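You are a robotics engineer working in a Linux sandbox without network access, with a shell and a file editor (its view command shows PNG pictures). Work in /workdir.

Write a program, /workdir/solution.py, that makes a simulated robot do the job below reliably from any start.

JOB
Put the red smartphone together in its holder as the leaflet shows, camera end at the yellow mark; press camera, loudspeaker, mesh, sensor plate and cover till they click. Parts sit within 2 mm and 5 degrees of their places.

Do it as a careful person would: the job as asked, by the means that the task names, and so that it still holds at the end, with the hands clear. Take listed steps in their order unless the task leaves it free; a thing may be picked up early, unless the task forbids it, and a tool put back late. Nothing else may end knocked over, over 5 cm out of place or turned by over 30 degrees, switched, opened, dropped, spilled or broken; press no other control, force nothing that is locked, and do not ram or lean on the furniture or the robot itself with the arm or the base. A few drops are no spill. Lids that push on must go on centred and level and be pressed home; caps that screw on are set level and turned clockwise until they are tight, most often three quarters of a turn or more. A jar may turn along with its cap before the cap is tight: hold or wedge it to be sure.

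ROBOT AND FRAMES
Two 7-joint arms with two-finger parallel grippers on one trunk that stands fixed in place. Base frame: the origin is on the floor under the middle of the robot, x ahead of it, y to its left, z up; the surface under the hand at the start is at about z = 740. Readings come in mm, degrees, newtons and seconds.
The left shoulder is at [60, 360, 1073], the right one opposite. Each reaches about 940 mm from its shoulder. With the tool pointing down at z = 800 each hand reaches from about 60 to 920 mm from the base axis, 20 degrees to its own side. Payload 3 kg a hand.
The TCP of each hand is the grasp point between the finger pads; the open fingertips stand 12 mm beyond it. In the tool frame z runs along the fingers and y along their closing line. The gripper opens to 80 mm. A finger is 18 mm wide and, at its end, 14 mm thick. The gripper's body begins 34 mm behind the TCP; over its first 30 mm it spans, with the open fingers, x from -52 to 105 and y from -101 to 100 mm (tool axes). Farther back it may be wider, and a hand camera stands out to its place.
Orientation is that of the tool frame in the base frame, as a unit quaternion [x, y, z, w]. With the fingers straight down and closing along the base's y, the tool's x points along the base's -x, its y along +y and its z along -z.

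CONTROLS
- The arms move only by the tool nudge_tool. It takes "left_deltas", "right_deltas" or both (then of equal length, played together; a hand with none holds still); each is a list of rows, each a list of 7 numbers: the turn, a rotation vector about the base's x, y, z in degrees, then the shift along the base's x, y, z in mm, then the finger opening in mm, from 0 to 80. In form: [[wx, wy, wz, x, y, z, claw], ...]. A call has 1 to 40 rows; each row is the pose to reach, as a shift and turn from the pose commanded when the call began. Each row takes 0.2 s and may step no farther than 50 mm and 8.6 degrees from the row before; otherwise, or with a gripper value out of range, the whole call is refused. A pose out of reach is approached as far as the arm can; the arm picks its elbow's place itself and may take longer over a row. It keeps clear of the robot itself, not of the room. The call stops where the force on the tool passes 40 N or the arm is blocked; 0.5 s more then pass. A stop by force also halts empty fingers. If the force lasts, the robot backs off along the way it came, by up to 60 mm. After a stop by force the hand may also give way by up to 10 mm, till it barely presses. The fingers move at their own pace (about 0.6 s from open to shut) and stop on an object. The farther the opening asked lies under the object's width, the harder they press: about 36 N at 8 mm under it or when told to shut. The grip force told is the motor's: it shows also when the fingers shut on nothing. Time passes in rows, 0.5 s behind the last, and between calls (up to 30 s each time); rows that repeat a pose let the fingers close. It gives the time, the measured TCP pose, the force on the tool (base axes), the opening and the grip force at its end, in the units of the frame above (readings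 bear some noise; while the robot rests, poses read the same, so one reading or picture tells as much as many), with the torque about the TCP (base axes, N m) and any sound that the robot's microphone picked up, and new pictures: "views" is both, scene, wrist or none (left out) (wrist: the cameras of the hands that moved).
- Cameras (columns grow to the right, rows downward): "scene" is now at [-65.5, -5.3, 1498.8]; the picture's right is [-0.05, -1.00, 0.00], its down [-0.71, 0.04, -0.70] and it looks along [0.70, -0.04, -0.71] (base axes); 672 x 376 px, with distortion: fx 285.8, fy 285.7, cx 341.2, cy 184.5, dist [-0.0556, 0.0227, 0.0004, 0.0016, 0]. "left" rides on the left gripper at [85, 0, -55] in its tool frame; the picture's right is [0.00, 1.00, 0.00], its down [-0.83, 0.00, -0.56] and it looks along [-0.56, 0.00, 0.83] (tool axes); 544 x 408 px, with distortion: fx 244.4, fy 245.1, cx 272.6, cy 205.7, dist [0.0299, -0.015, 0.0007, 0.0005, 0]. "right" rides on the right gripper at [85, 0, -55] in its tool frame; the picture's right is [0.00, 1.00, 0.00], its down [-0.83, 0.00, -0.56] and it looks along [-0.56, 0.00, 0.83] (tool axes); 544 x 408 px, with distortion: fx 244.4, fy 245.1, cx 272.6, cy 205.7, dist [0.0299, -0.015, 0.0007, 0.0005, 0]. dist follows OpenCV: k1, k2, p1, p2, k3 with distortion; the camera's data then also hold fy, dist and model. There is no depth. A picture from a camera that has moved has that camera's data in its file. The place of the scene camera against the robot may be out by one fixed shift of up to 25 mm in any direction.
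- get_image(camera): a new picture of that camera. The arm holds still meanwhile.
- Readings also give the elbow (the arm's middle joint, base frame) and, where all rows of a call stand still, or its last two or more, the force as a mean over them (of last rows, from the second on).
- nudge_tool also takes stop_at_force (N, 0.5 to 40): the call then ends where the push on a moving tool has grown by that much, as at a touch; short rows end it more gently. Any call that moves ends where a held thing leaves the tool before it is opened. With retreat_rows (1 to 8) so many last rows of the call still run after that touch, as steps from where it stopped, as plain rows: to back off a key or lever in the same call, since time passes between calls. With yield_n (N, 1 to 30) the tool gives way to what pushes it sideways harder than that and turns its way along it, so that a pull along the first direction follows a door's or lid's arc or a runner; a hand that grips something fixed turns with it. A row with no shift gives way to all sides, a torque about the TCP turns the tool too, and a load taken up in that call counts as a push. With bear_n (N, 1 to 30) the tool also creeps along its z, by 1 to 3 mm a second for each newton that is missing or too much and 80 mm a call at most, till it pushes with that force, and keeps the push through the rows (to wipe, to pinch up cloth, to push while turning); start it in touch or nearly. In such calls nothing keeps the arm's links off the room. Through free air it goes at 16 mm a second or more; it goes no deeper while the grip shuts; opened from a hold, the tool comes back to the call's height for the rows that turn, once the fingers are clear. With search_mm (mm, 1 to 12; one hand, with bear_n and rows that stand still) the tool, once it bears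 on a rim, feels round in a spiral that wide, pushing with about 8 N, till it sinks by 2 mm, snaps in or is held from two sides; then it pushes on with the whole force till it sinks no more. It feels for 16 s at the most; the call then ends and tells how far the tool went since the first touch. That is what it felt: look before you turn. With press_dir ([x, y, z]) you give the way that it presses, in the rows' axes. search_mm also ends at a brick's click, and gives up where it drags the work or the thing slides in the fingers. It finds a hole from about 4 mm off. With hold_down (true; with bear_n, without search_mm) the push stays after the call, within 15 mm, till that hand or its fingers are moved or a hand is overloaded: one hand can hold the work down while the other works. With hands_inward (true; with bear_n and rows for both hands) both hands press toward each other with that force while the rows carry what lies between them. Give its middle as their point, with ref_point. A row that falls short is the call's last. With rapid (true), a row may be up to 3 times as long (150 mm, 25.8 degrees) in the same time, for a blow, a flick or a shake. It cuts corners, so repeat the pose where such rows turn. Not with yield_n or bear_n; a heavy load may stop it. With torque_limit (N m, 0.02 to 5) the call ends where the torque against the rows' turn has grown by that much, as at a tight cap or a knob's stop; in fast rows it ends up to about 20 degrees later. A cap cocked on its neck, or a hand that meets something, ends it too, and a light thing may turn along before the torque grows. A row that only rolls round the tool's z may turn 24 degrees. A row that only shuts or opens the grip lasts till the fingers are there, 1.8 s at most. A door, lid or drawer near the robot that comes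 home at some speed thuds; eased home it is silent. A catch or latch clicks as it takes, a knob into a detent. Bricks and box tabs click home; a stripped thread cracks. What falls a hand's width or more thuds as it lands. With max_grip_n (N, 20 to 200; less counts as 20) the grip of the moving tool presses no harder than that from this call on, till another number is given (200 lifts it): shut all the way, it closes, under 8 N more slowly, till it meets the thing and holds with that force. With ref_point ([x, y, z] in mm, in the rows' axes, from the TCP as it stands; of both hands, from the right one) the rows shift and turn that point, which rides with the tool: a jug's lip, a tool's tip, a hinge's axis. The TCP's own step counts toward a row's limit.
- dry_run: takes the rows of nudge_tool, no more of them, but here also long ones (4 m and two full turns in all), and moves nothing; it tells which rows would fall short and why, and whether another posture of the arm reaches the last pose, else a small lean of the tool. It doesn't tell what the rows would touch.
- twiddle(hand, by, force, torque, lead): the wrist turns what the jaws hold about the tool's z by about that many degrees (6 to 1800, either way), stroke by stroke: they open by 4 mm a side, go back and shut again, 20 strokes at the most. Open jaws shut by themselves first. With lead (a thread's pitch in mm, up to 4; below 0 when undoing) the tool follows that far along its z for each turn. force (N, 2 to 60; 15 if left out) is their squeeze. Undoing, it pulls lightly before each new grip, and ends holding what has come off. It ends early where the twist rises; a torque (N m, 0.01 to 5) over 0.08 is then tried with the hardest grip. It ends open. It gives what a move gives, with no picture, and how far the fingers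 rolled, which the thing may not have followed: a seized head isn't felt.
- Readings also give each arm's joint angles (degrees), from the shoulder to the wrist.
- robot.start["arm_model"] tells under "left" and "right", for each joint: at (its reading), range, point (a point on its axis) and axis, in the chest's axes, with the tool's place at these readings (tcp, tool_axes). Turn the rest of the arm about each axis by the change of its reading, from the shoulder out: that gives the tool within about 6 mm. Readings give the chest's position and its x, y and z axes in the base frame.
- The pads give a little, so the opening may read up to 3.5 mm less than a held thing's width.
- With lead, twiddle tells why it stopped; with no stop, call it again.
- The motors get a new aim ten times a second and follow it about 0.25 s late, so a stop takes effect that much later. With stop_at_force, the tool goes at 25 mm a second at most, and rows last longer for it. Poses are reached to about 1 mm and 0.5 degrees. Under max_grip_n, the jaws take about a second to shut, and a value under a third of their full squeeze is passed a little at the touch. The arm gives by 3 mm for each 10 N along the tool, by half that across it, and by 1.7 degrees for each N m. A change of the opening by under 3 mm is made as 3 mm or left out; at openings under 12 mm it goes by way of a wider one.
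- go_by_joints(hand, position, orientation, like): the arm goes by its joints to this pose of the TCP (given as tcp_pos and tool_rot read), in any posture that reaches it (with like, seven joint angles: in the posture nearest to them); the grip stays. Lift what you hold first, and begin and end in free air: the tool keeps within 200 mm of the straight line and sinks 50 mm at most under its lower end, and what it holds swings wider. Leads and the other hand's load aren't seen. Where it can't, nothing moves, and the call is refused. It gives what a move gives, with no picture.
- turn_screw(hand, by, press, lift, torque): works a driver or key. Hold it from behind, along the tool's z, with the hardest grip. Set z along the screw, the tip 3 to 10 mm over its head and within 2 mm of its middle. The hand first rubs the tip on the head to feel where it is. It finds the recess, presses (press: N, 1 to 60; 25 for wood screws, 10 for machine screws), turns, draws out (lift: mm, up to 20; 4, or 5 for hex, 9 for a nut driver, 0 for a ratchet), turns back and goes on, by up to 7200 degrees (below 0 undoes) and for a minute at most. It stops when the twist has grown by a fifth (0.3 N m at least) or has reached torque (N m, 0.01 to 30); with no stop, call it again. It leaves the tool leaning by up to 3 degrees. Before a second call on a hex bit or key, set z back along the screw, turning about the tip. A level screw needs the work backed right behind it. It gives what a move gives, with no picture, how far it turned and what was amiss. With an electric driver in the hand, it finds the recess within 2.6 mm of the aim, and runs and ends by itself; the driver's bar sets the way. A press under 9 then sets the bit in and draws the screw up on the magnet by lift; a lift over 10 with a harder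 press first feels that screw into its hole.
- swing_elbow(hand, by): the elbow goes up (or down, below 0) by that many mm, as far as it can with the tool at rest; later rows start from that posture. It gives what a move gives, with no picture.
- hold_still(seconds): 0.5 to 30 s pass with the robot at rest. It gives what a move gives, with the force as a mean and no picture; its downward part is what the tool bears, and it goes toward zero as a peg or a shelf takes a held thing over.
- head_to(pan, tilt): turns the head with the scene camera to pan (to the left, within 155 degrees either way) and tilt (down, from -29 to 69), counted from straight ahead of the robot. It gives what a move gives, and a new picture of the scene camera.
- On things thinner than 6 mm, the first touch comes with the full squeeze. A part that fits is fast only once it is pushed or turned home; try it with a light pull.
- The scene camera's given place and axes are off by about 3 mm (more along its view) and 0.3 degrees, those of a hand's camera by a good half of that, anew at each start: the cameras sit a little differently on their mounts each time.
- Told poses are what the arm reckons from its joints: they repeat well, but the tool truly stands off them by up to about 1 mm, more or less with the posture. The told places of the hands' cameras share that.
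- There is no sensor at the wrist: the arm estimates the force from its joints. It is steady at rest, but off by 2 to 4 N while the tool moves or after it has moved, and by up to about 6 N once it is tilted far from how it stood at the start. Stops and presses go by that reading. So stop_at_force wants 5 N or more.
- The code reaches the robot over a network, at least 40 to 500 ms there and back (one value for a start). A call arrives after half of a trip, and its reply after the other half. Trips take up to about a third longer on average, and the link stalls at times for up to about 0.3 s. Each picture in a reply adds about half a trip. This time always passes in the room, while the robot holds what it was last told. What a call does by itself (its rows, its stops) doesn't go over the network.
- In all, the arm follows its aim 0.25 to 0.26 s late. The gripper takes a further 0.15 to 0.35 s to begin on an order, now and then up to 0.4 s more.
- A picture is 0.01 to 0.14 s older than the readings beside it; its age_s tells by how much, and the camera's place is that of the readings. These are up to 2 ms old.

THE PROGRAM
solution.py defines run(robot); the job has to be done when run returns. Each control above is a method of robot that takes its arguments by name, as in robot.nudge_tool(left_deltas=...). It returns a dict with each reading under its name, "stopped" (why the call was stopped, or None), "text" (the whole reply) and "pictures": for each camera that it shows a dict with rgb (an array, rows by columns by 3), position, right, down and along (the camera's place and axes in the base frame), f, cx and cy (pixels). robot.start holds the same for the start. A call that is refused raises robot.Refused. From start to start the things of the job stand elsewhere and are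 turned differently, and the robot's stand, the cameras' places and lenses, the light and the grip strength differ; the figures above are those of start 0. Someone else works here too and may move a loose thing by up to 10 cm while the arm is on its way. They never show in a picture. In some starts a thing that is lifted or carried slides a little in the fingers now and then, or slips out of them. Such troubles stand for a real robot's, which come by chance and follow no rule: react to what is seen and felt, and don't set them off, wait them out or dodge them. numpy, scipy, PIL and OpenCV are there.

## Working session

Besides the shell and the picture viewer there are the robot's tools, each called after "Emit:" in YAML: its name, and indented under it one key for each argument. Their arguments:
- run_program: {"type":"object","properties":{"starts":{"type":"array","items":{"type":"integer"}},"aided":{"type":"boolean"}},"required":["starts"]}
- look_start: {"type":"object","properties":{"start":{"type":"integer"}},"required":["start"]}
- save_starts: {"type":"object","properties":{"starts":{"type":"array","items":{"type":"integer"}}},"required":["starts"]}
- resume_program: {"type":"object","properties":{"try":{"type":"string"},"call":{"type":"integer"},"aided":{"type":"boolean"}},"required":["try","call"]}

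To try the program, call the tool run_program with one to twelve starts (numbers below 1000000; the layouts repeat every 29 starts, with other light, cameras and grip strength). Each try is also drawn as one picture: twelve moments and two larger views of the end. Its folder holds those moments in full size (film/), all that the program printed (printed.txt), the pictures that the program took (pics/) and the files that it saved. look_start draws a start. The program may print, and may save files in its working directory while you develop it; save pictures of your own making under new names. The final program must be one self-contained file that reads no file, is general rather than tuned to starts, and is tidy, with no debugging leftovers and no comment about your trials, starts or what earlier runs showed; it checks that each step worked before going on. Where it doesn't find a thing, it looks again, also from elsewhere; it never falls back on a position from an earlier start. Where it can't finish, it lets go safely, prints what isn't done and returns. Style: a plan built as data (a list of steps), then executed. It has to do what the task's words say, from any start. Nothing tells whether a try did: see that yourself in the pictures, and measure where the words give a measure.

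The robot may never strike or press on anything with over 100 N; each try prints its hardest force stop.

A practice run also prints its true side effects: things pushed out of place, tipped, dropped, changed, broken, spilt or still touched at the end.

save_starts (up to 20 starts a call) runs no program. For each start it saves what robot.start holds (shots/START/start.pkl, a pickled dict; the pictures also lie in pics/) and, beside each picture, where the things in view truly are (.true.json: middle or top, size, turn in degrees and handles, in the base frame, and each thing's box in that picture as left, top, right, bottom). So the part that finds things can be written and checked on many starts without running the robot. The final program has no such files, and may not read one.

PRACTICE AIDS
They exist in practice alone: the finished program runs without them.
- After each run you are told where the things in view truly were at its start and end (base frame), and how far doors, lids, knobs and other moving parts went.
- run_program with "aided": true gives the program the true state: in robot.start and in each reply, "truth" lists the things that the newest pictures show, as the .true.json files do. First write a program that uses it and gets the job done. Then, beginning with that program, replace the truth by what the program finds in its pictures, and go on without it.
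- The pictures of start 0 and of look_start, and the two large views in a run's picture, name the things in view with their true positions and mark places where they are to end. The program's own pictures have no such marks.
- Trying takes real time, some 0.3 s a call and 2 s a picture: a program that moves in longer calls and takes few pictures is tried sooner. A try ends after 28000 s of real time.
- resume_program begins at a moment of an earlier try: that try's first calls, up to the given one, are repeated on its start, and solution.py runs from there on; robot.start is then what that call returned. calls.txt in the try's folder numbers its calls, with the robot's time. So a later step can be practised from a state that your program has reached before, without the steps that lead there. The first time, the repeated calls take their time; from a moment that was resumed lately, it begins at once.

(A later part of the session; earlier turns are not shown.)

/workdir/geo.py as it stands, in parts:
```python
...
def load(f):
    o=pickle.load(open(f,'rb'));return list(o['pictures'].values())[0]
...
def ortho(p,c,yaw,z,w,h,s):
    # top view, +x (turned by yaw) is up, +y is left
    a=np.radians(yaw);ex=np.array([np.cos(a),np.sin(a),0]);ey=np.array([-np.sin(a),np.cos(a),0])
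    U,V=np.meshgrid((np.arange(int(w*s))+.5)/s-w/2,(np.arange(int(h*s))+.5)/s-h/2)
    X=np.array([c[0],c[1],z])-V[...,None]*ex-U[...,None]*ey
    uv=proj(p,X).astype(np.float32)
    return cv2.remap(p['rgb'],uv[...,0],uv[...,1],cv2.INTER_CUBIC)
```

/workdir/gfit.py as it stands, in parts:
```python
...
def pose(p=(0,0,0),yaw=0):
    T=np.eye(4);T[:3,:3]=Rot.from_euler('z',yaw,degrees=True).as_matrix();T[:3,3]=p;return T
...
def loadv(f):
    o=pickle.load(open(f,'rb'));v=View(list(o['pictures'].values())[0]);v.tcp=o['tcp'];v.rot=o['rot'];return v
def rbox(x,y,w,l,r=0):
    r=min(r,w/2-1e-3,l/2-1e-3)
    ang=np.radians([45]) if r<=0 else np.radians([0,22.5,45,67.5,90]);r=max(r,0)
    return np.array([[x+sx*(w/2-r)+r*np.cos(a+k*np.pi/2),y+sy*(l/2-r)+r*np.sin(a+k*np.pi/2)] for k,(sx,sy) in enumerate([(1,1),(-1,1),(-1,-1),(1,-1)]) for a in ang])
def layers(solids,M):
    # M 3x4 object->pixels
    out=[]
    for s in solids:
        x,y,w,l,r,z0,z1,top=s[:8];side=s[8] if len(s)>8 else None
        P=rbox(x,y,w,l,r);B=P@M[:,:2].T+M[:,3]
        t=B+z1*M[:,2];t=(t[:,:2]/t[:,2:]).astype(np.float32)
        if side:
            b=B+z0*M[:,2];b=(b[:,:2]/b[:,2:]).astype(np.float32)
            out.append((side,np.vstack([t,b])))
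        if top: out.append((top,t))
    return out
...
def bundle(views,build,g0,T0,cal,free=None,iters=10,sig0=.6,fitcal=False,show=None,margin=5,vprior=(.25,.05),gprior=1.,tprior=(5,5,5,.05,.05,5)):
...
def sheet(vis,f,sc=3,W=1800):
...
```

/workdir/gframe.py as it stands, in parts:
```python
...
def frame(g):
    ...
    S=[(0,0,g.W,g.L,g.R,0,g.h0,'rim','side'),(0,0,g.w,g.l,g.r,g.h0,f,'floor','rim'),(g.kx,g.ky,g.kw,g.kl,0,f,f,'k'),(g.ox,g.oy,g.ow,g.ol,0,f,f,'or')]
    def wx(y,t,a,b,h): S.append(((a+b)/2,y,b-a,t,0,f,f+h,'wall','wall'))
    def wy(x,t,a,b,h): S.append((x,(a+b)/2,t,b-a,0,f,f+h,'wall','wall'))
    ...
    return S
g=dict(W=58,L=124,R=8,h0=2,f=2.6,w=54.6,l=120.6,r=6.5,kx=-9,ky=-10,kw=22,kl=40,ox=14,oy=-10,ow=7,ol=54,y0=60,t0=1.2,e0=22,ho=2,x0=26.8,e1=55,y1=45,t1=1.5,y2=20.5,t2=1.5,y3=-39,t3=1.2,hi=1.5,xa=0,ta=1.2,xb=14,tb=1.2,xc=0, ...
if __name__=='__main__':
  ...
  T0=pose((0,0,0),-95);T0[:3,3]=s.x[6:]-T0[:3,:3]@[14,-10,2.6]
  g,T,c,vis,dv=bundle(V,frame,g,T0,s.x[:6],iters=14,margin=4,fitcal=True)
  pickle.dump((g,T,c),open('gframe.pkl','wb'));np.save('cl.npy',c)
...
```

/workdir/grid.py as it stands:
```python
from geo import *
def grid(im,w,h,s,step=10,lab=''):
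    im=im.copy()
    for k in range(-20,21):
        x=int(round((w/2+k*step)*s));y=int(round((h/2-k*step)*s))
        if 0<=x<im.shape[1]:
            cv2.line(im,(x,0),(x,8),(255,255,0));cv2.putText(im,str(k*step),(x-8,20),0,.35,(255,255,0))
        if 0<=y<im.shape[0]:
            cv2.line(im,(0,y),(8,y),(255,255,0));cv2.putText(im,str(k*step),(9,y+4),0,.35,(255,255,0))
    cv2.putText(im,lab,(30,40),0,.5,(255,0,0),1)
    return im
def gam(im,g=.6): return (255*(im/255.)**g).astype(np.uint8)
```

View /workdir/m.png

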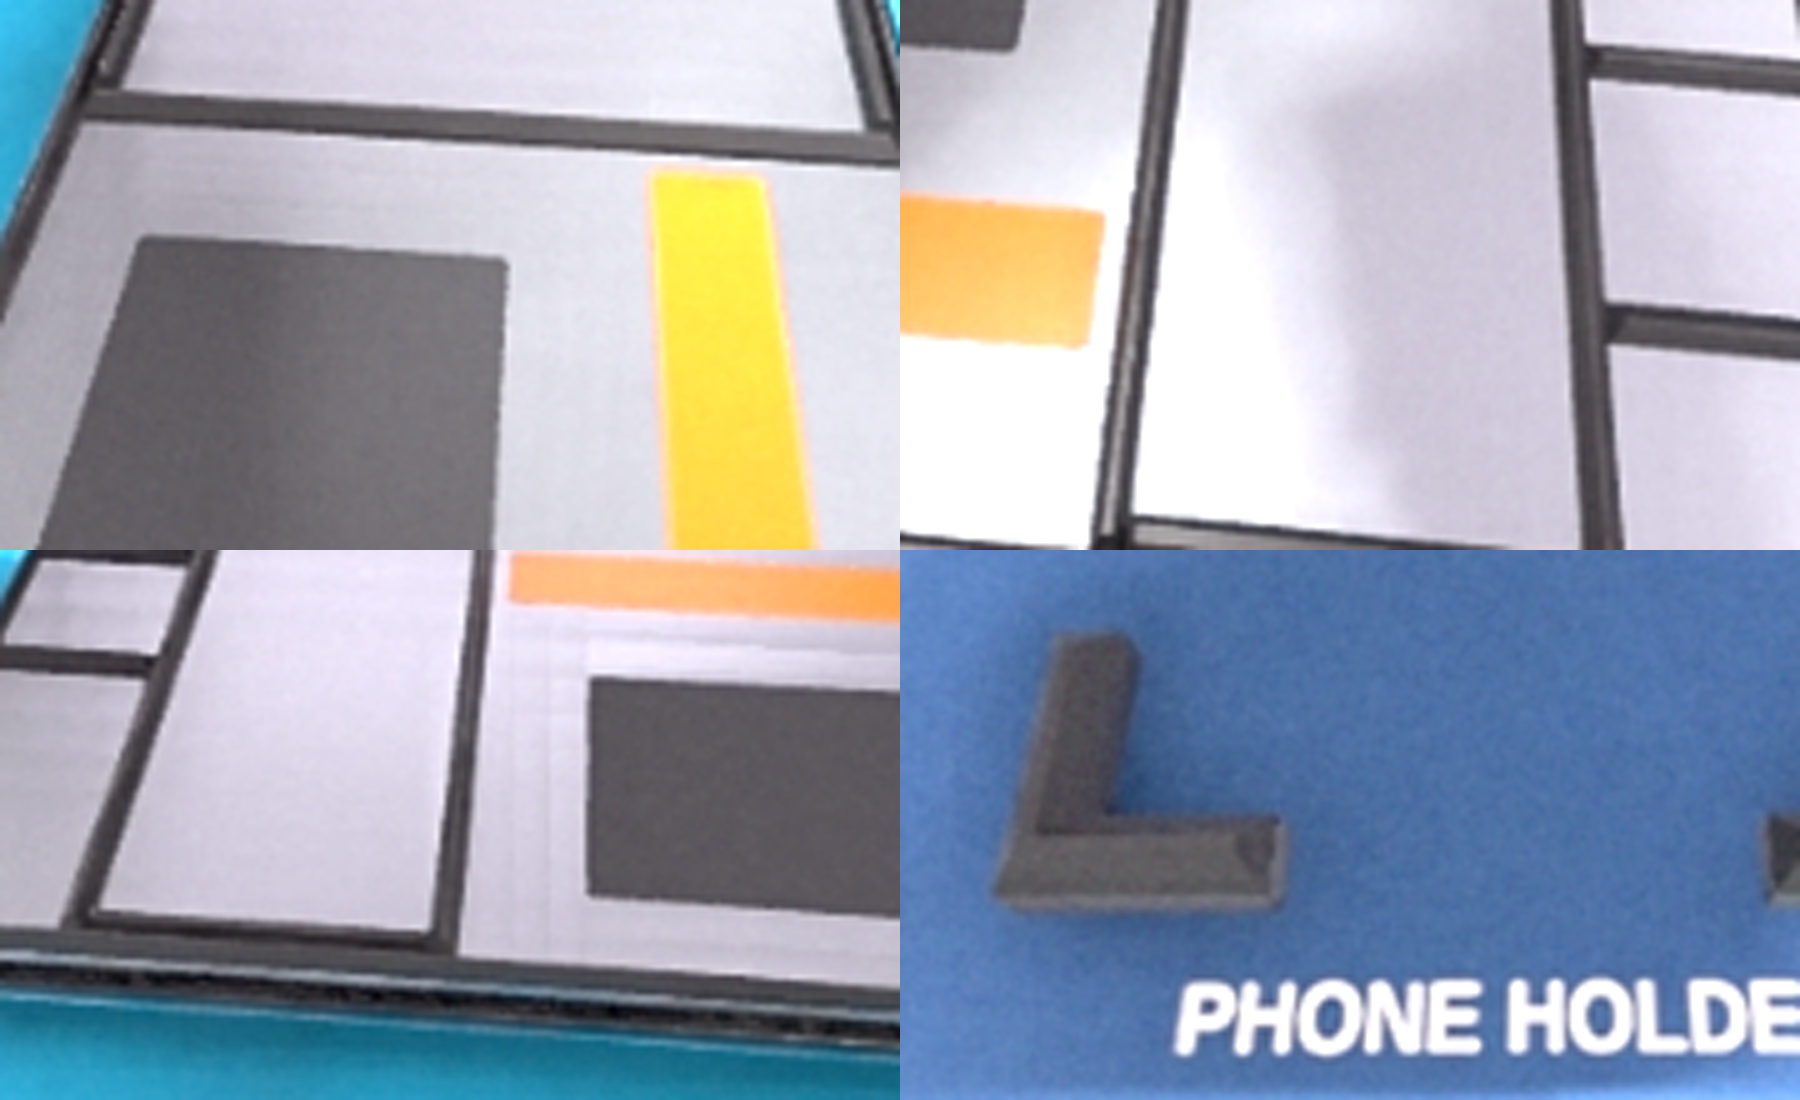

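```bash
cd /workdir; export OMP_NUM_THREADS=1 OPENBLAS_NUM_THREADS=1; python3 - <<'E'
s=open('gfit.py').read()
s=s.replace("""        if side:
""","""        if len(s)>9:
            ins,dz=s[9];Q=rbox(x,y,max(w-2*ins,.01),max(l-2*ins,.01),r-ins)@M[:,:2].T+M[:,3]+(z1+dz)*M[:,2]
            b=B+z0*M[:,2];q=(Q[:,:2]/Q[:,2:]).astype(np.float32)
            out.append((side,np.vstack([t,(b[:,:2]/b[:,2:]).astype(np.float32),q])))
            if top: out.append((top,q))
            continue
        if side:
""")
open('gfit.py','w').write(s)
s=open('gframe.py').read()
s=s.replace("f,f+h,'wall','wall'))","f,f+h,None,'wall',(t/2,g.roof if t>1.4 else g.roofo)))")
s=s.replace("g=dict(W=58","g=dict(roof=.6,roofo=.4,W=58").replace("y1=45,t1=1.5,y2=20.5,t2=1.5,y3=-39,t3=1.2,hi=1.5,xa=0,ta=1.2,xb=14,tb=1.2,xc=0,tc=1.2,xd=25,td=1,hd=1.5","y1=44.55,t1=1.8,y2=19.7,t2=1.8,y3=-39.1,t3=1.8,hi=.6,xa=-.3,ta=1.8,xb=13.9,tb=1.8,xc=.3,tc=1.8,xd=25.4,td=1.8,hd=.6").replace("y0=60,t0=1.2,e0=22,ho=2,x0=26.8","y0=59.7,t0=1.,e0=22,ho=1,x0=26.7").replace("h0=2,f=2.6","h0=1.4,f=2.6").replace("ky=-10","ky=-9.7").replace("oy=-10","oy=-9.7")
s=s.replace("  g,T,c,vis,dv=bundle(V,frame,g,T0,s.x[:6],iters=14,margin=4,fitcal=True)","""  _,T0,c,vis,dv=bundle(V,frame,g,T0,s.x[:6],free=[],iters=10,margin=6,fitcal=True,sig0=1.2,vprior=(.05,.01))
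  g,T,c,vis,dv=bundle(V,frame,g,T0,c,iters=10,margin=4,fitcal=True,free=[k for k in g if k not in('W','L','f')]);print(dv.round(2))""")
open('gframe.py','w').write(s)
E
cat > ghold.py <<'E'
from gfit import *
from types import SimpleNamespace as NS
R='runs/006_start0/'
def holder(g):
    g=NS(**g)
    S=[(0,0,g.W,g.L,g.R,-12,0,'top','side'),(0,g.my,g.mw,g.ml,0,0,0,'mark')]
    S+=[(a*g.sx,b*g.sy,g.sd,g.sd,9,0,g.sh,'screw') for a in(-1,1) for b in(-1,1)]
    for a in(-1,1):
        for b in(-1,1):
            S.append((a*(g.ix+g.t/2),b*(g.iy+g.t-g.bl/2),g.t,g.bl,0,0,g.h,None,'br',(g.t/2,g.roof)))
            S.append((a*(g.ix+g.t-g.bw/2),b*(g.iy+g.t/2),g.bw,g.t,0,0,g.h,None,'br',(g.t/2,g.roof)))
    return S
g=dict(W=108,L=160,R=6,my=72,mw=30,ml=8,sx=46,sy=68,sd=6,sh=.3,ix=29.5,iy=62.5,t=5,bl=19,bw=19,h=2,roof=2)
if __name__=='__main__':
  V=[loadv(R+f'holder_{k}.pkl') for k in range(14)]
  g,T,c,vis,dv=bundle(V,holder,g,pose((747.6,-30.4,752),-90),np.load('cr.npy'),iters=14,margin=4,fitcal=True,gprior=3);print(dv.round(2))
  sheet([vis[k] for k in (4,6)],'m2.png',1.7)
E
(python3 gframe.py > f.log &  python3 ghold.py > h.log; wait); cat f.log h.log
```

```text
10 [ 5.1000e-01  1.7900e+00 -2.5900e+00 -2.0000e-01  0.0000e+00 -2.0000e-02
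  8.0326e+02  1.7218e+02  7.5349e+02] 0.47018667431457656
sig=0.65(0.00)
  pose [814.09 185.16 751.13] [ 3.000e-02  4.000e-02 -9.453e+01] cal [ 0.4   2.45 -3.54 -0.01 -0.01  0.11] rms [8.4 5.7 4.7 4.4 4.8 4.4 5.  7.8 6.8 6.  4.8 4.4 5.6 7.2 6. ] dv [0.14 0.17 0.11]
  col {'bg': (28, 86, 107), 'floor': (91, 90, 98), 'k': (29, 28, 32), 'or': (122, 76, 41), 'rim': (33, 39, 45), 'side': (57, 95, 115), 'wall': (20, 20, 23)}
roof=1.24(0.01) roofo=1.26(0.01) R=8.10(0.01) h0=1.19(0.01) w=54.45(0.01) l=120.83(0.01) r=6.24(0.02) kx=-8.99(0.00) ky=-9.71(0.00) kw=21.98(0.00) kl=40.00(0.01) ox=14.01(0.00) oy=-9.71(0.01) ow=6.99(0.00) ol=53.97(0.02) y0=59.66(0.00) t0=1.11(0.00) e0=21.99(0.01) ho=0.56(0.01) x0=26.64(0.00) e1=55.03(0.01) y1=44.50(0.00) t1=1.96(0.00) y2=19.68(0.00) t2=1.98(0.00) y3=-39.11(0.00) t3=1.98(0.00) hi=0.65(0.01) xa=-0.33(0.00) ta=1.98(0.01) xb=13.86(0.00) tb=1.98(0.01) xc=0.29(0.00) tc=2.02(0.01) xd=25.35(0.01) td=1.91(0.02) hd=0.95(0.01) sig=0.55(0.00)
  pose [814.14 185.15 751.41] [-6.000e-02  1.100e-01 -9.471e+01] cal [ 0.67  2.93 -3.51  0.06 -0.09  0.28] rms [7.5 4.8 3.6 3.6 4.7 4.2 4.3 7.1 6.4 5.2 4.5 4.4 5.5 6.5 5. ] dv [0.33 0.27 0.17]
  col {'bg': (29, 82, 102), 'floor': (88, 86, 94), 'k': (30, 29, 32), 'or': (118, 73, 42), 'rim': (34, 38, 43), 'side': (62, 98, 118), 'wall': (20, 20, 23)}
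[[ 0.07  0.05 -0.07 -0.18  0.01 -0.01]
 [-0.06  0.31  0.11 -0.18 -0.02 -0.01]
 [-0.25  0.32  0.06 -0.16 -0.01 -0.01]
 [-0.27 -0.41  0.3  -0.13  0.03 -0.05]
 [ 0.15  0.47 -0.02 -0.09  0.01  0.01]
 [ 0.23  0.2  -0.03  0.08  0.07  0.02]
 [ 0.48  0.3   0.17  0.05  0.12 -0.01]
 [ 0.36 -0.07 -0.19  0.07  0.16  0.02]
 [ 0.33 -0.1  -0.28  0.05  0.11 -0.  ]
 [-0.06  0.   -0.32  0.1   0.16 -0.  ]
 [ 0.48 -0.2  -0.06  0.21  0.1   0.  ]
 [-0.07  0.05 -0.03 -0.05 -0.14 -0.04]
 [-0.46 -0.14  0.11  0.02 -0.13  0.03]
 [-0.54 -0.4   0.03  0.06 -0.22  0.03]
 [-0.39 -0.4   0.21  0.07 -0.17  0.03]]
W=112.75(0.10) L=161.59(0.14) R=5.12(0.04) my=75.07(0.07) mw=30.70(0.04) ml=7.36(0.01) sx=46.81(0.04) sy=69.16(0.06) sd=5.92(0.01) sh=1.20(0.01) ix=30.03(0.03) iy=63.73(0.06) t=4.87(0.01) bl=18.12(0.03) bw=18.00(0.02) h=4.83(0.03) roof=3.67(0.03) sig=0.93(0.01)
  pose [747.46 -30.48 753.14] [-3.000e-02 -4.000e-02 -9.015e+01] cal [-1.45  0.78 -6.72 -0.28 -0.35  0.08] rms [7.5 8.7 2.7 2.7 6.7 7.4 6.5 5.4 6.4 6.6 5.7 6.2 6.1 4.6] dv [0.56 0.66 0.47]
  col {'bg': (98, 109, 100), 'br': (32, 39, 53), 'mark': (169, 145, 56), 'screw': (170, 165, 169), 'side': (42, 51, 66), 'top': (40, 61, 98)}
[[ 0.26  0.6   0.35  0.08 -0.05 -0.06]
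 [ 0.19 -0.09  0.53  0.14 -0.02  0.02]
 [-0.01 -0.79  0.48 -0.03  0.03  0.02]
 [-0.17 -1.54  0.08 -0.08  0.07 -0.05]
 [ 0.41 -0.23 -0.49 -0.09 -0.01 -0.03]
 [ 0.54  0.   -0.29 -0.03 -0.12  0.06]
 [ 0.75  0.5  -0.62  0.05 -0.04  0.02]
 [ 0.94  1.04  0.81  0.16 -0.16  0.07]
 [-0.37  0.53  0.46 -0.01 -0.1  -0.09]
 [-0.55 -0.1   0.09 -0.05 -0.04  0.07]
 [ 0.19  0.72 -0.54  0.23  0.14  0.01]
 [-0.36 -0.39 -0.38 -0.16  0.03 -0.02]
 [-1.03 -0.52 -0.68 -0.09  0.17 -0.02]
 [-0.8   0.26  0.2  -0.14  0.06 -0.  ]]
```

View /workdir/m2.png

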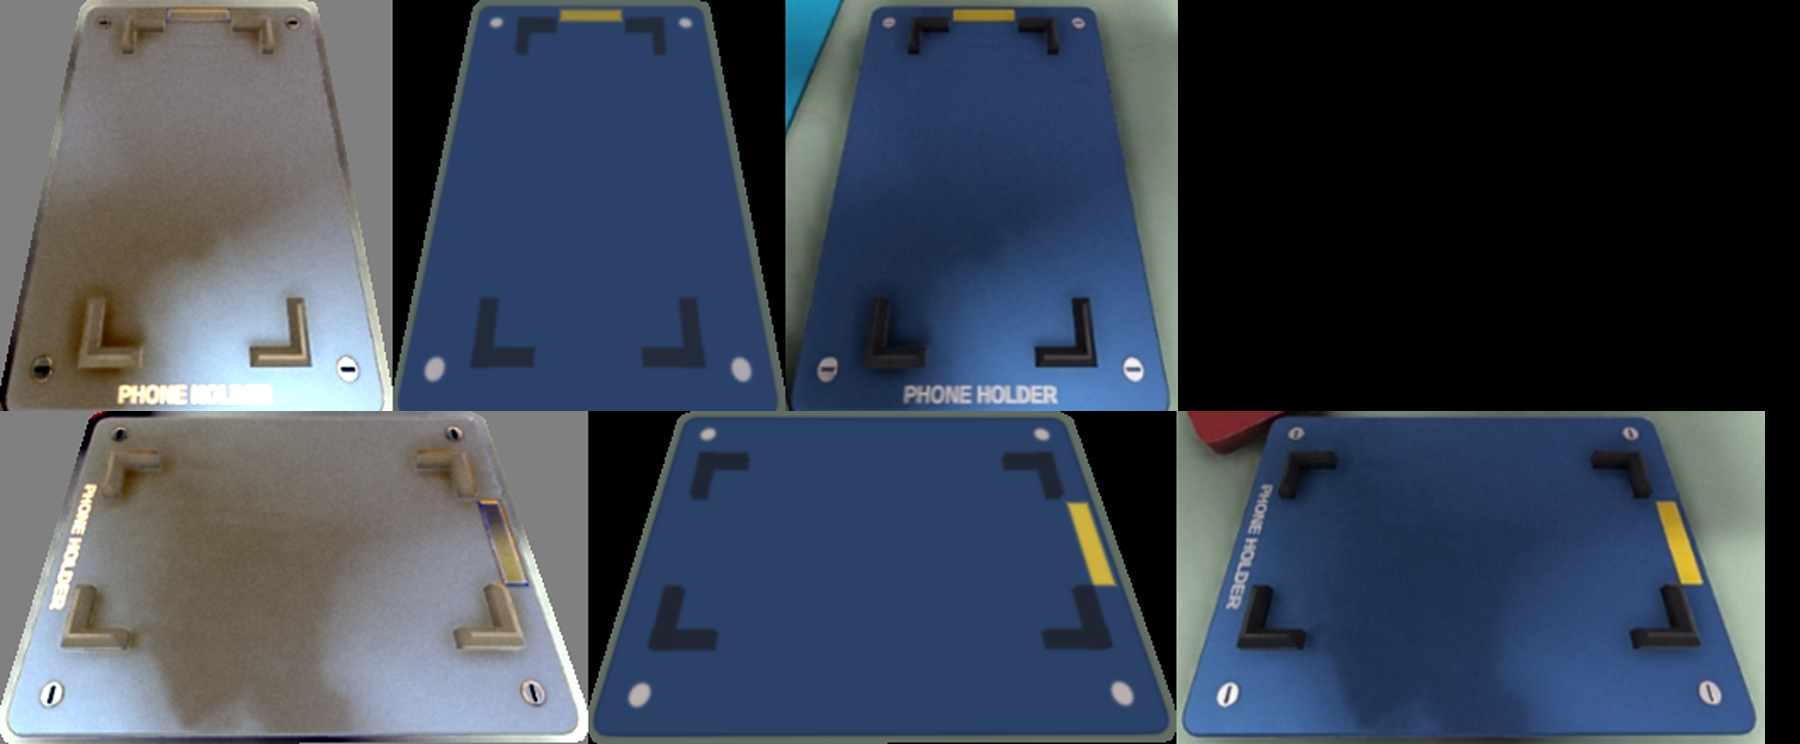

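```bash
cd /workdir; export OMP_NUM_THREADS=1 OPENBLAS_NUM_THREADS=1; python3 - <<'E'
s=open('ghold.py').read()
s=s.replace("g=dict(W=108,L=160,R=6,my=72,mw=30,ml=8,sx=46,sy=68,sd=6,sh=.3,ix=29.5,iy=62.5,t=5,bl=19,bw=19,h=2,roof=2)","g=dict(W=110,L=158,R=5,my=73.5,mw=30,ml=7,sx=46,sy=68,sd=6,sh=.3,ix=29.5,iy=62.5,t=5,bl=18,bw=18,h=2,roof=2)")
s=s.replace("iters=14,margin=4,fitcal=True,gprior=3);print(dv.round(2))","iters=14,margin=4,gprior=3,free=[k for k in g if k not in('sx','sy')])")
s=s.replace("sheet([vis[k] for k in (4,6)],'m2.png',1.7)","sheet([vis[k][-110:,:][:, ::1] for k in (2,)]+[vis[k][:110] for k in (8,13)],'m2.png',1.7)")
open('ghold.py','w').write(s)
E
cat > gcov.py <<'E'
from gfit import *
from types import SimpleNamespace as NS
R='runs/006_start0/'
def cover(g):
    g=NS(**g)
    return [(0,0,g.W,g.L,g.R,0,g.h,'top','side'),(g.ax,g.ay,g.ad,g.ad,9,0,g.h,'hole'),(g.bx,g.ay,g.bd,g.bd,9,0,g.h,'hole'),(0,g.sy,g.sw,g.sl,g.sr,0,g.h,'sens')]
g=dict(W=58,L=124,R=8,h=9.6,ax=-19.3,ay=52.3,ad=9.4,bx=-8.2,bd=6.6,sy=32,sw=12,sl=14,sr=5)
if __name__=='__main__':
  V=[loadv(R+f'cover_{k}.pkl') for k in range(6)]
  g,T,c,vis,dv=bundle(V,cover,g,pose((630,78,740.5),35),[.4,2.45,-3.54,0,0,.1],iters=14,margin=4,gprior=3,free=[k for k in g if k not in('W','L')])
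E
(python3 gcov.py > f.log &  python3 ghold.py > h.log; wait); cat f.log h.log; python3 - <<'E'
from grid import *
R='runs/006_start0/'
def c(n,x0,y0,w,h,s=8,g=2.2):
    im=load(R+n+'.pkl')['rgb'][::-1,::-1][y0:y0+h,x0:x0+w].astype(float)
    return cv2.resize(gam(np.clip(im*g,0,255),.8),None,fx=s,fy=s,interpolation=cv2.INTER_CUBIC)
a=np.hstack([c('holder_0',220,60,110,50),c('holder_1',200,65,110,50)])
b=np.hstack([c('holder_8',90,165,110,50),c('holder_1',150,255,110,50)])
cv2.imwrite('m.png',np.vstack([a,b])[...,::-1])
E
```

```text
R=8.12(0.05) h=5.25(0.08) ax=-18.88(0.02) ay=52.48(0.02) ad=8.95(0.02) bx=-7.92(0.02) bd=6.19(0.03) sy=31.42(0.04) sw=10.49(0.06) sl=14.36(0.08) sr=4.37(0.12) sig=1.05(0.02)
  pose [630.05  78.31 744.57] [ 0.24 -0.41 35.02] cal [ 0.4   2.45 -3.54  0.    0.    0.1 ] rms [4.  4.  5.3 3.2 3.4 6. ] dv [0.27 0.19 0.45]
  col {'bg': (89, 87, 79), 'hole': (40, 18, 23), 'sens': (137, 56, 67), 'side': (97, 104, 96), 'top': (113, 39, 45)}
W=110.81(0.01) L=158.85(0.02) R=5.05(0.04) my=73.83(0.01) mw=30.18(0.02) ml=7.24(0.01) sd=5.81(0.01) sh=1.19(0.01) ix=29.51(0.01) iy=62.67(0.01) t=4.78(0.01) bl=17.81(0.02) bw=17.69(0.02) h=4.73(0.03) roof=3.66(0.03) sig=0.93(0.01)
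  pose [747.49 -30.43 751.69] [-1.100e-01  3.000e-02 -9.002e+01] cal [-1.88  0.2  -3.11 -0.19 -0.09  0.1 ] rms [7.5 8.6 2.7 2.7 6.7 7.4 6.4 5.4 6.4 6.5 5.7 6.2 6.1 4.7] dv [0.25 0.24 0.17]
  col {'bg': (98, 109, 100), 'br': (32, 39, 53), 'mark': (169, 145, 56), 'screw': (170, 165, 168), 'side': (38, 47, 66), 'top': (40, 61, 98)}
```

View /workdir/m.png

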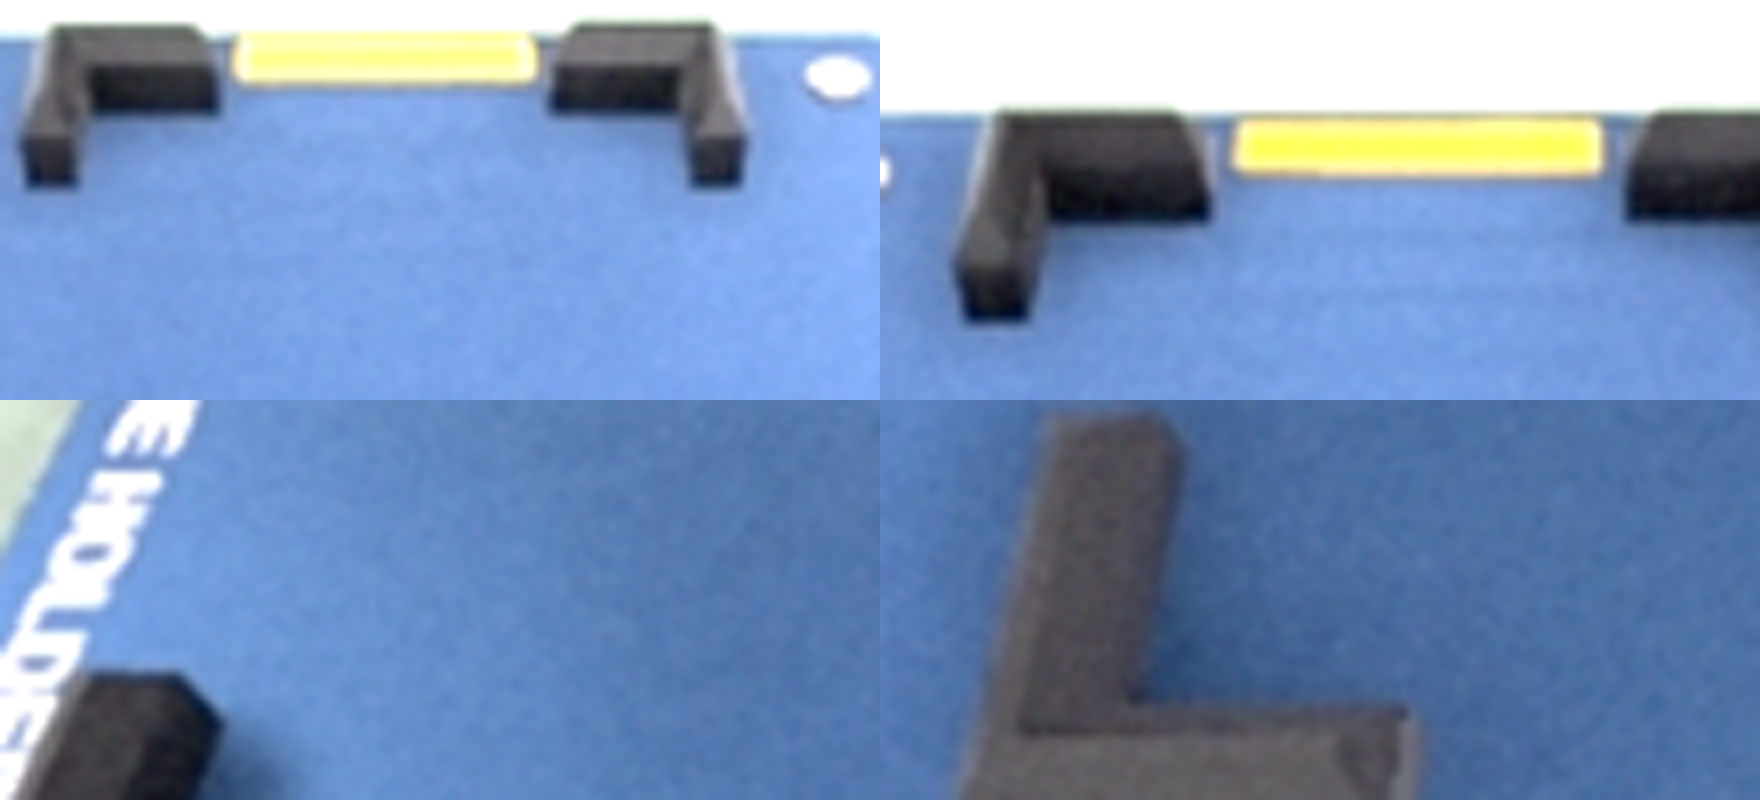

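```bash
cd /workdir; cat > hold_all.py <<'E'
from grid import *
import json
out={}
for s in range(29):
    d=pickle.load(open(f'shots/{s}/start.pkl','rb'));p=d['pictures']['scene']
    o=ortho(p,(700,0),0,750,900,600,1).astype(float)
    m=((o[...,2]>1.6*o[...,0])&(o[...,2]>1.3*o[...,1])&(o[...,2]<170)).astype(np.uint8)
    m=cv2.morphologyEx(cv2.morphologyEx(m,cv2.MORPH_CLOSE,np.ones((7,7))),cv2.MORPH_OPEN,np.ones((35,35)))
    n,l,st,ce=cv2.connectedComponentsWithStats(m);k=1+np.argmax(st[1:,4])
    (cx,cy),(w,h),a=cv2.minAreaRect(np.argwhere(l==k)[:,::-1].astype(np.float32))
    yaw=-(a if h>w else a-90);c=np.array([1000-cy,450-cx]);
    if yaw<-90: yaw+=180
    ey=np.array([np.cos(np.radians(yaw)),np.sin(np.radians(yaw))]);ex=np.array([ey[1],-ey[0]])
    T={}
    for cc in ['scene','left','right']:
        for t in json.load(open(f'shots/{s}/pics/000_{cc}.true.json'))['things']: T[t['name']]=t
    dR=lambda q:int(np.hypot(q[0]-60,q[1]+360));dL=lambda q:int(np.hypot(q[0]-60,q[1]-360))
    cam=c+52*ey-7*ex
    print(s,c.round(),round(yaw),'| R: cam',dR(cam),'board',dR(c+32*ey),'mid',dR(c),'| L: cam',dL(cam),'mid',dL(c),'| picks R:',[dR(T[n]['centre']) for n in('twin camera','small main board','fingerprint sensor plate','compact battery') if n in T],'frame',[f(T['compact phone frame']['centre']) for f in(dL,dR)],'cover',[f(T['compact back cover']['centre']) for f in (dL,dR)])
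    out[s]=(c,yaw)
pickle.dump(out,open('holders.pkl','wb'))
E
python3 hold_all.py
```

```text
0 [769. -26.] 0 | R: cam 833 board 812 mid 783 | L: cam 849 mid 807 | picks R: [677, 748, 694, 748] frame [774, 930] cover [635, 718]
1 [772. -27.] 0 | R: cam 836 board 814 mid 785 | L: cam 853 mid 810 | picks R: [729, 794, 741, 799] frame [691, 866] cover [703, 776]
2 [778. -25.] 0 | R: cam 842 board 820 mid 791 | L: cam 857 mid 814 | picks R: [719, 791, 737, 791] frame [683, 840] cover [855, 931]
3 [774.  80.] 0 | R: cam 886 board 866 mid 838 | L: cam 813 mid 766 | picks R: [687, 740, 689, 754] frame [609, 877] cover [621, 675]
4 [780. -30.] 0 | R: cam 841 board 820 mid 791 | L: cam 861 mid 818 | picks R: [711, 790, 737, 783] frame [635, 803] cover [704, 768]
5 [762.  17.] 0 | R: cam 845 board 824 mid 796 | L: cam 825 mid 780 | picks R: [712, 768, 717, 780] frame [658, 870] cover [602, 740]
6 [774. -20.] 0 | R: cam 840 board 819 mid 790 | L: cam 851 mid 808 | picks R: [727, 797, 744, 798] frame [700, 854] cover [621, 654]
7 [778. -21.] 0 | R: cam 844 board 823 mid 794 | L: cam 856 mid 812 | picks R: [710, 791, 738, 783] frame [698, 858] cover [635, 697]
8 [767.  10.] 0 | R: cam 847 board 826 mid 797 | L: cam 833 mid 789 | picks R: [714, 781, 728, 785] frame [683, 901] cover [599, 688]
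9 [783. -18.] 0 | R: cam 849 board 828 mid 799 | L: cam 858 mid 815 | picks R: [707, 791, 736, 780] frame [612, 794] cover [659, 749]
10 [776. -36.] 0 | R: cam 836 board 814 mid 785 | L: cam 861 mid 818 | picks R: [667, 750, 697, 741] frame [687, 850] cover [820, 883]
11 [762. -22.] 0 | R: cam 828 board 807 mid 778 | L: cam 841 mid 799 | picks R: [721, 779, 727, 789] frame [713, 884] cover [876, 924]
12 [764. -30.] 0 | R: cam 828 board 807 mid 777 | L: cam 847 mid 805 | picks R: [690, 770, 715, 763] frame [661, 837] cover [850, 917]
13 [794.  72.] 0 | R: cam 899 board 878 mid 851 | L: cam 834 mid 788 | picks R: [715, 776, 724, 784] frame [659, 924] cover [747, 897]
14 [762. -25.] 0 | R: cam 827 board 806 mid 777 | L: cam 843 mid 800 | picks R: [727, 802, 749, 799] frame [671, 834] cover [770, 849]
15 [775.  70.] 0 | R: cam 882 board 861 mid 834 | L: cam 817 mid 771 | picks R: [766, 816, 765, 833] frame [671, 931] cover [589, 729]
16 [768. -30.] 0 | R: cam 831 board 810 mid 780 | L: cam 851 mid 808 | picks R: [684, 762, 709, 757] frame [743, 888] cover [612, 681]
17 [764. -27.] 0 | R: cam 828 board 807 mid 778 | L: cam 846 mid 803 | picks R: [678, 747, 693, 749] frame [711, 881] cover [671, 752]
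18 [770.  68.] 0 | R: cam 877 board 856 mid 829 | L: cam 813 mid 767 | picks R: [712, 773, 721, 781] frame [682, 921] cover [579, 701]
19 [777. -30.] 0 | R: cam 838 board 817 mid 788 | L: cam 858 mid 816 | picks R: [711, 795, 741, 784] frame [680, 859] cover [667, 653]
20 [748.  66.] 0 | R: cam 857 board 836 mid 809 | L: cam 793 mid 748 | picks R: [770, 830, 779, 839] frame [739, 969] cover [795, 929]
21 [752.  15.] 0 | R: cam 835 board 814 mid 786 | L: cam 816 mid 773 | picks R: [699, 761, 708, 768] frame [674, 890] cover [599, 718]
22 [766. -24.] 0 | R: cam 831 board 810 mid 781 | L: cam 846 mid 803 | picks R: [733, 800, 747, 803] frame [673, 847] cover [791, 845]
23 [771. -32.] 0 | R: cam 833 board 811 mid 782 | L: cam 854 mid 812 | picks R: [737, 806, 752, 808] frame [752, 896] cover [665, 771]
24 [778. -26.] 0 | R: cam 842 board 821 mid 792 | L: cam 857 mid 814 | picks R: [730, 799, 746, 801] frame [656, 827] cover [625, 641]
25 [776. -25.] 0 | R: cam 840 board 819 mid 790 | L: cam 855 mid 812 | picks R: [675, 739, 686, 745] frame [607, 793] cover [687, 760]
26 [774.  76.] 0 | R: cam 884 board 864 mid 836 | L: cam 814 mid 768 | picks R: [714, 760, 709, 779] frame [722, 951] cover [581, 738]
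27 [776. -23.] 0 | R: cam 841 board 820 mid 791 | L: cam 855 mid 812 | picks R: [667, 730, 678, 737] frame [726, 897] cover [655, 647]
28 [709.  16.] 45 | R: cam 799 board 781 mid 750 | L: cam 744 mid 734 | picks R: [751, 865, 815, 821] frame [519, 676] cover [597, 588]
```

```bash
cd /workdir; python3 - <<'E'
from grid import *
def c(n,x0,y0,w,h,s=9,g=1.6):
    im=load('runs/'+n+'.pkl')['rgb'][::-1,::-1][y0:y0+h,x0:x0+w].astype(float)
    return cv2.resize(gam(np.clip(im*g,0,255),.7),None,fx=s,fy=s,interpolation=cv2.INTER_CUBIC)
a=np.hstack([c('005_start0/leaf3',115,66,75,80,7),c('005_start0/leaf3',352,66,75,80,7),c('005_start0/fing10',225,66,100,80,7)])
cv2.imwrite('m.png',a[...,::-1])
E
```

```text
(no output)
```

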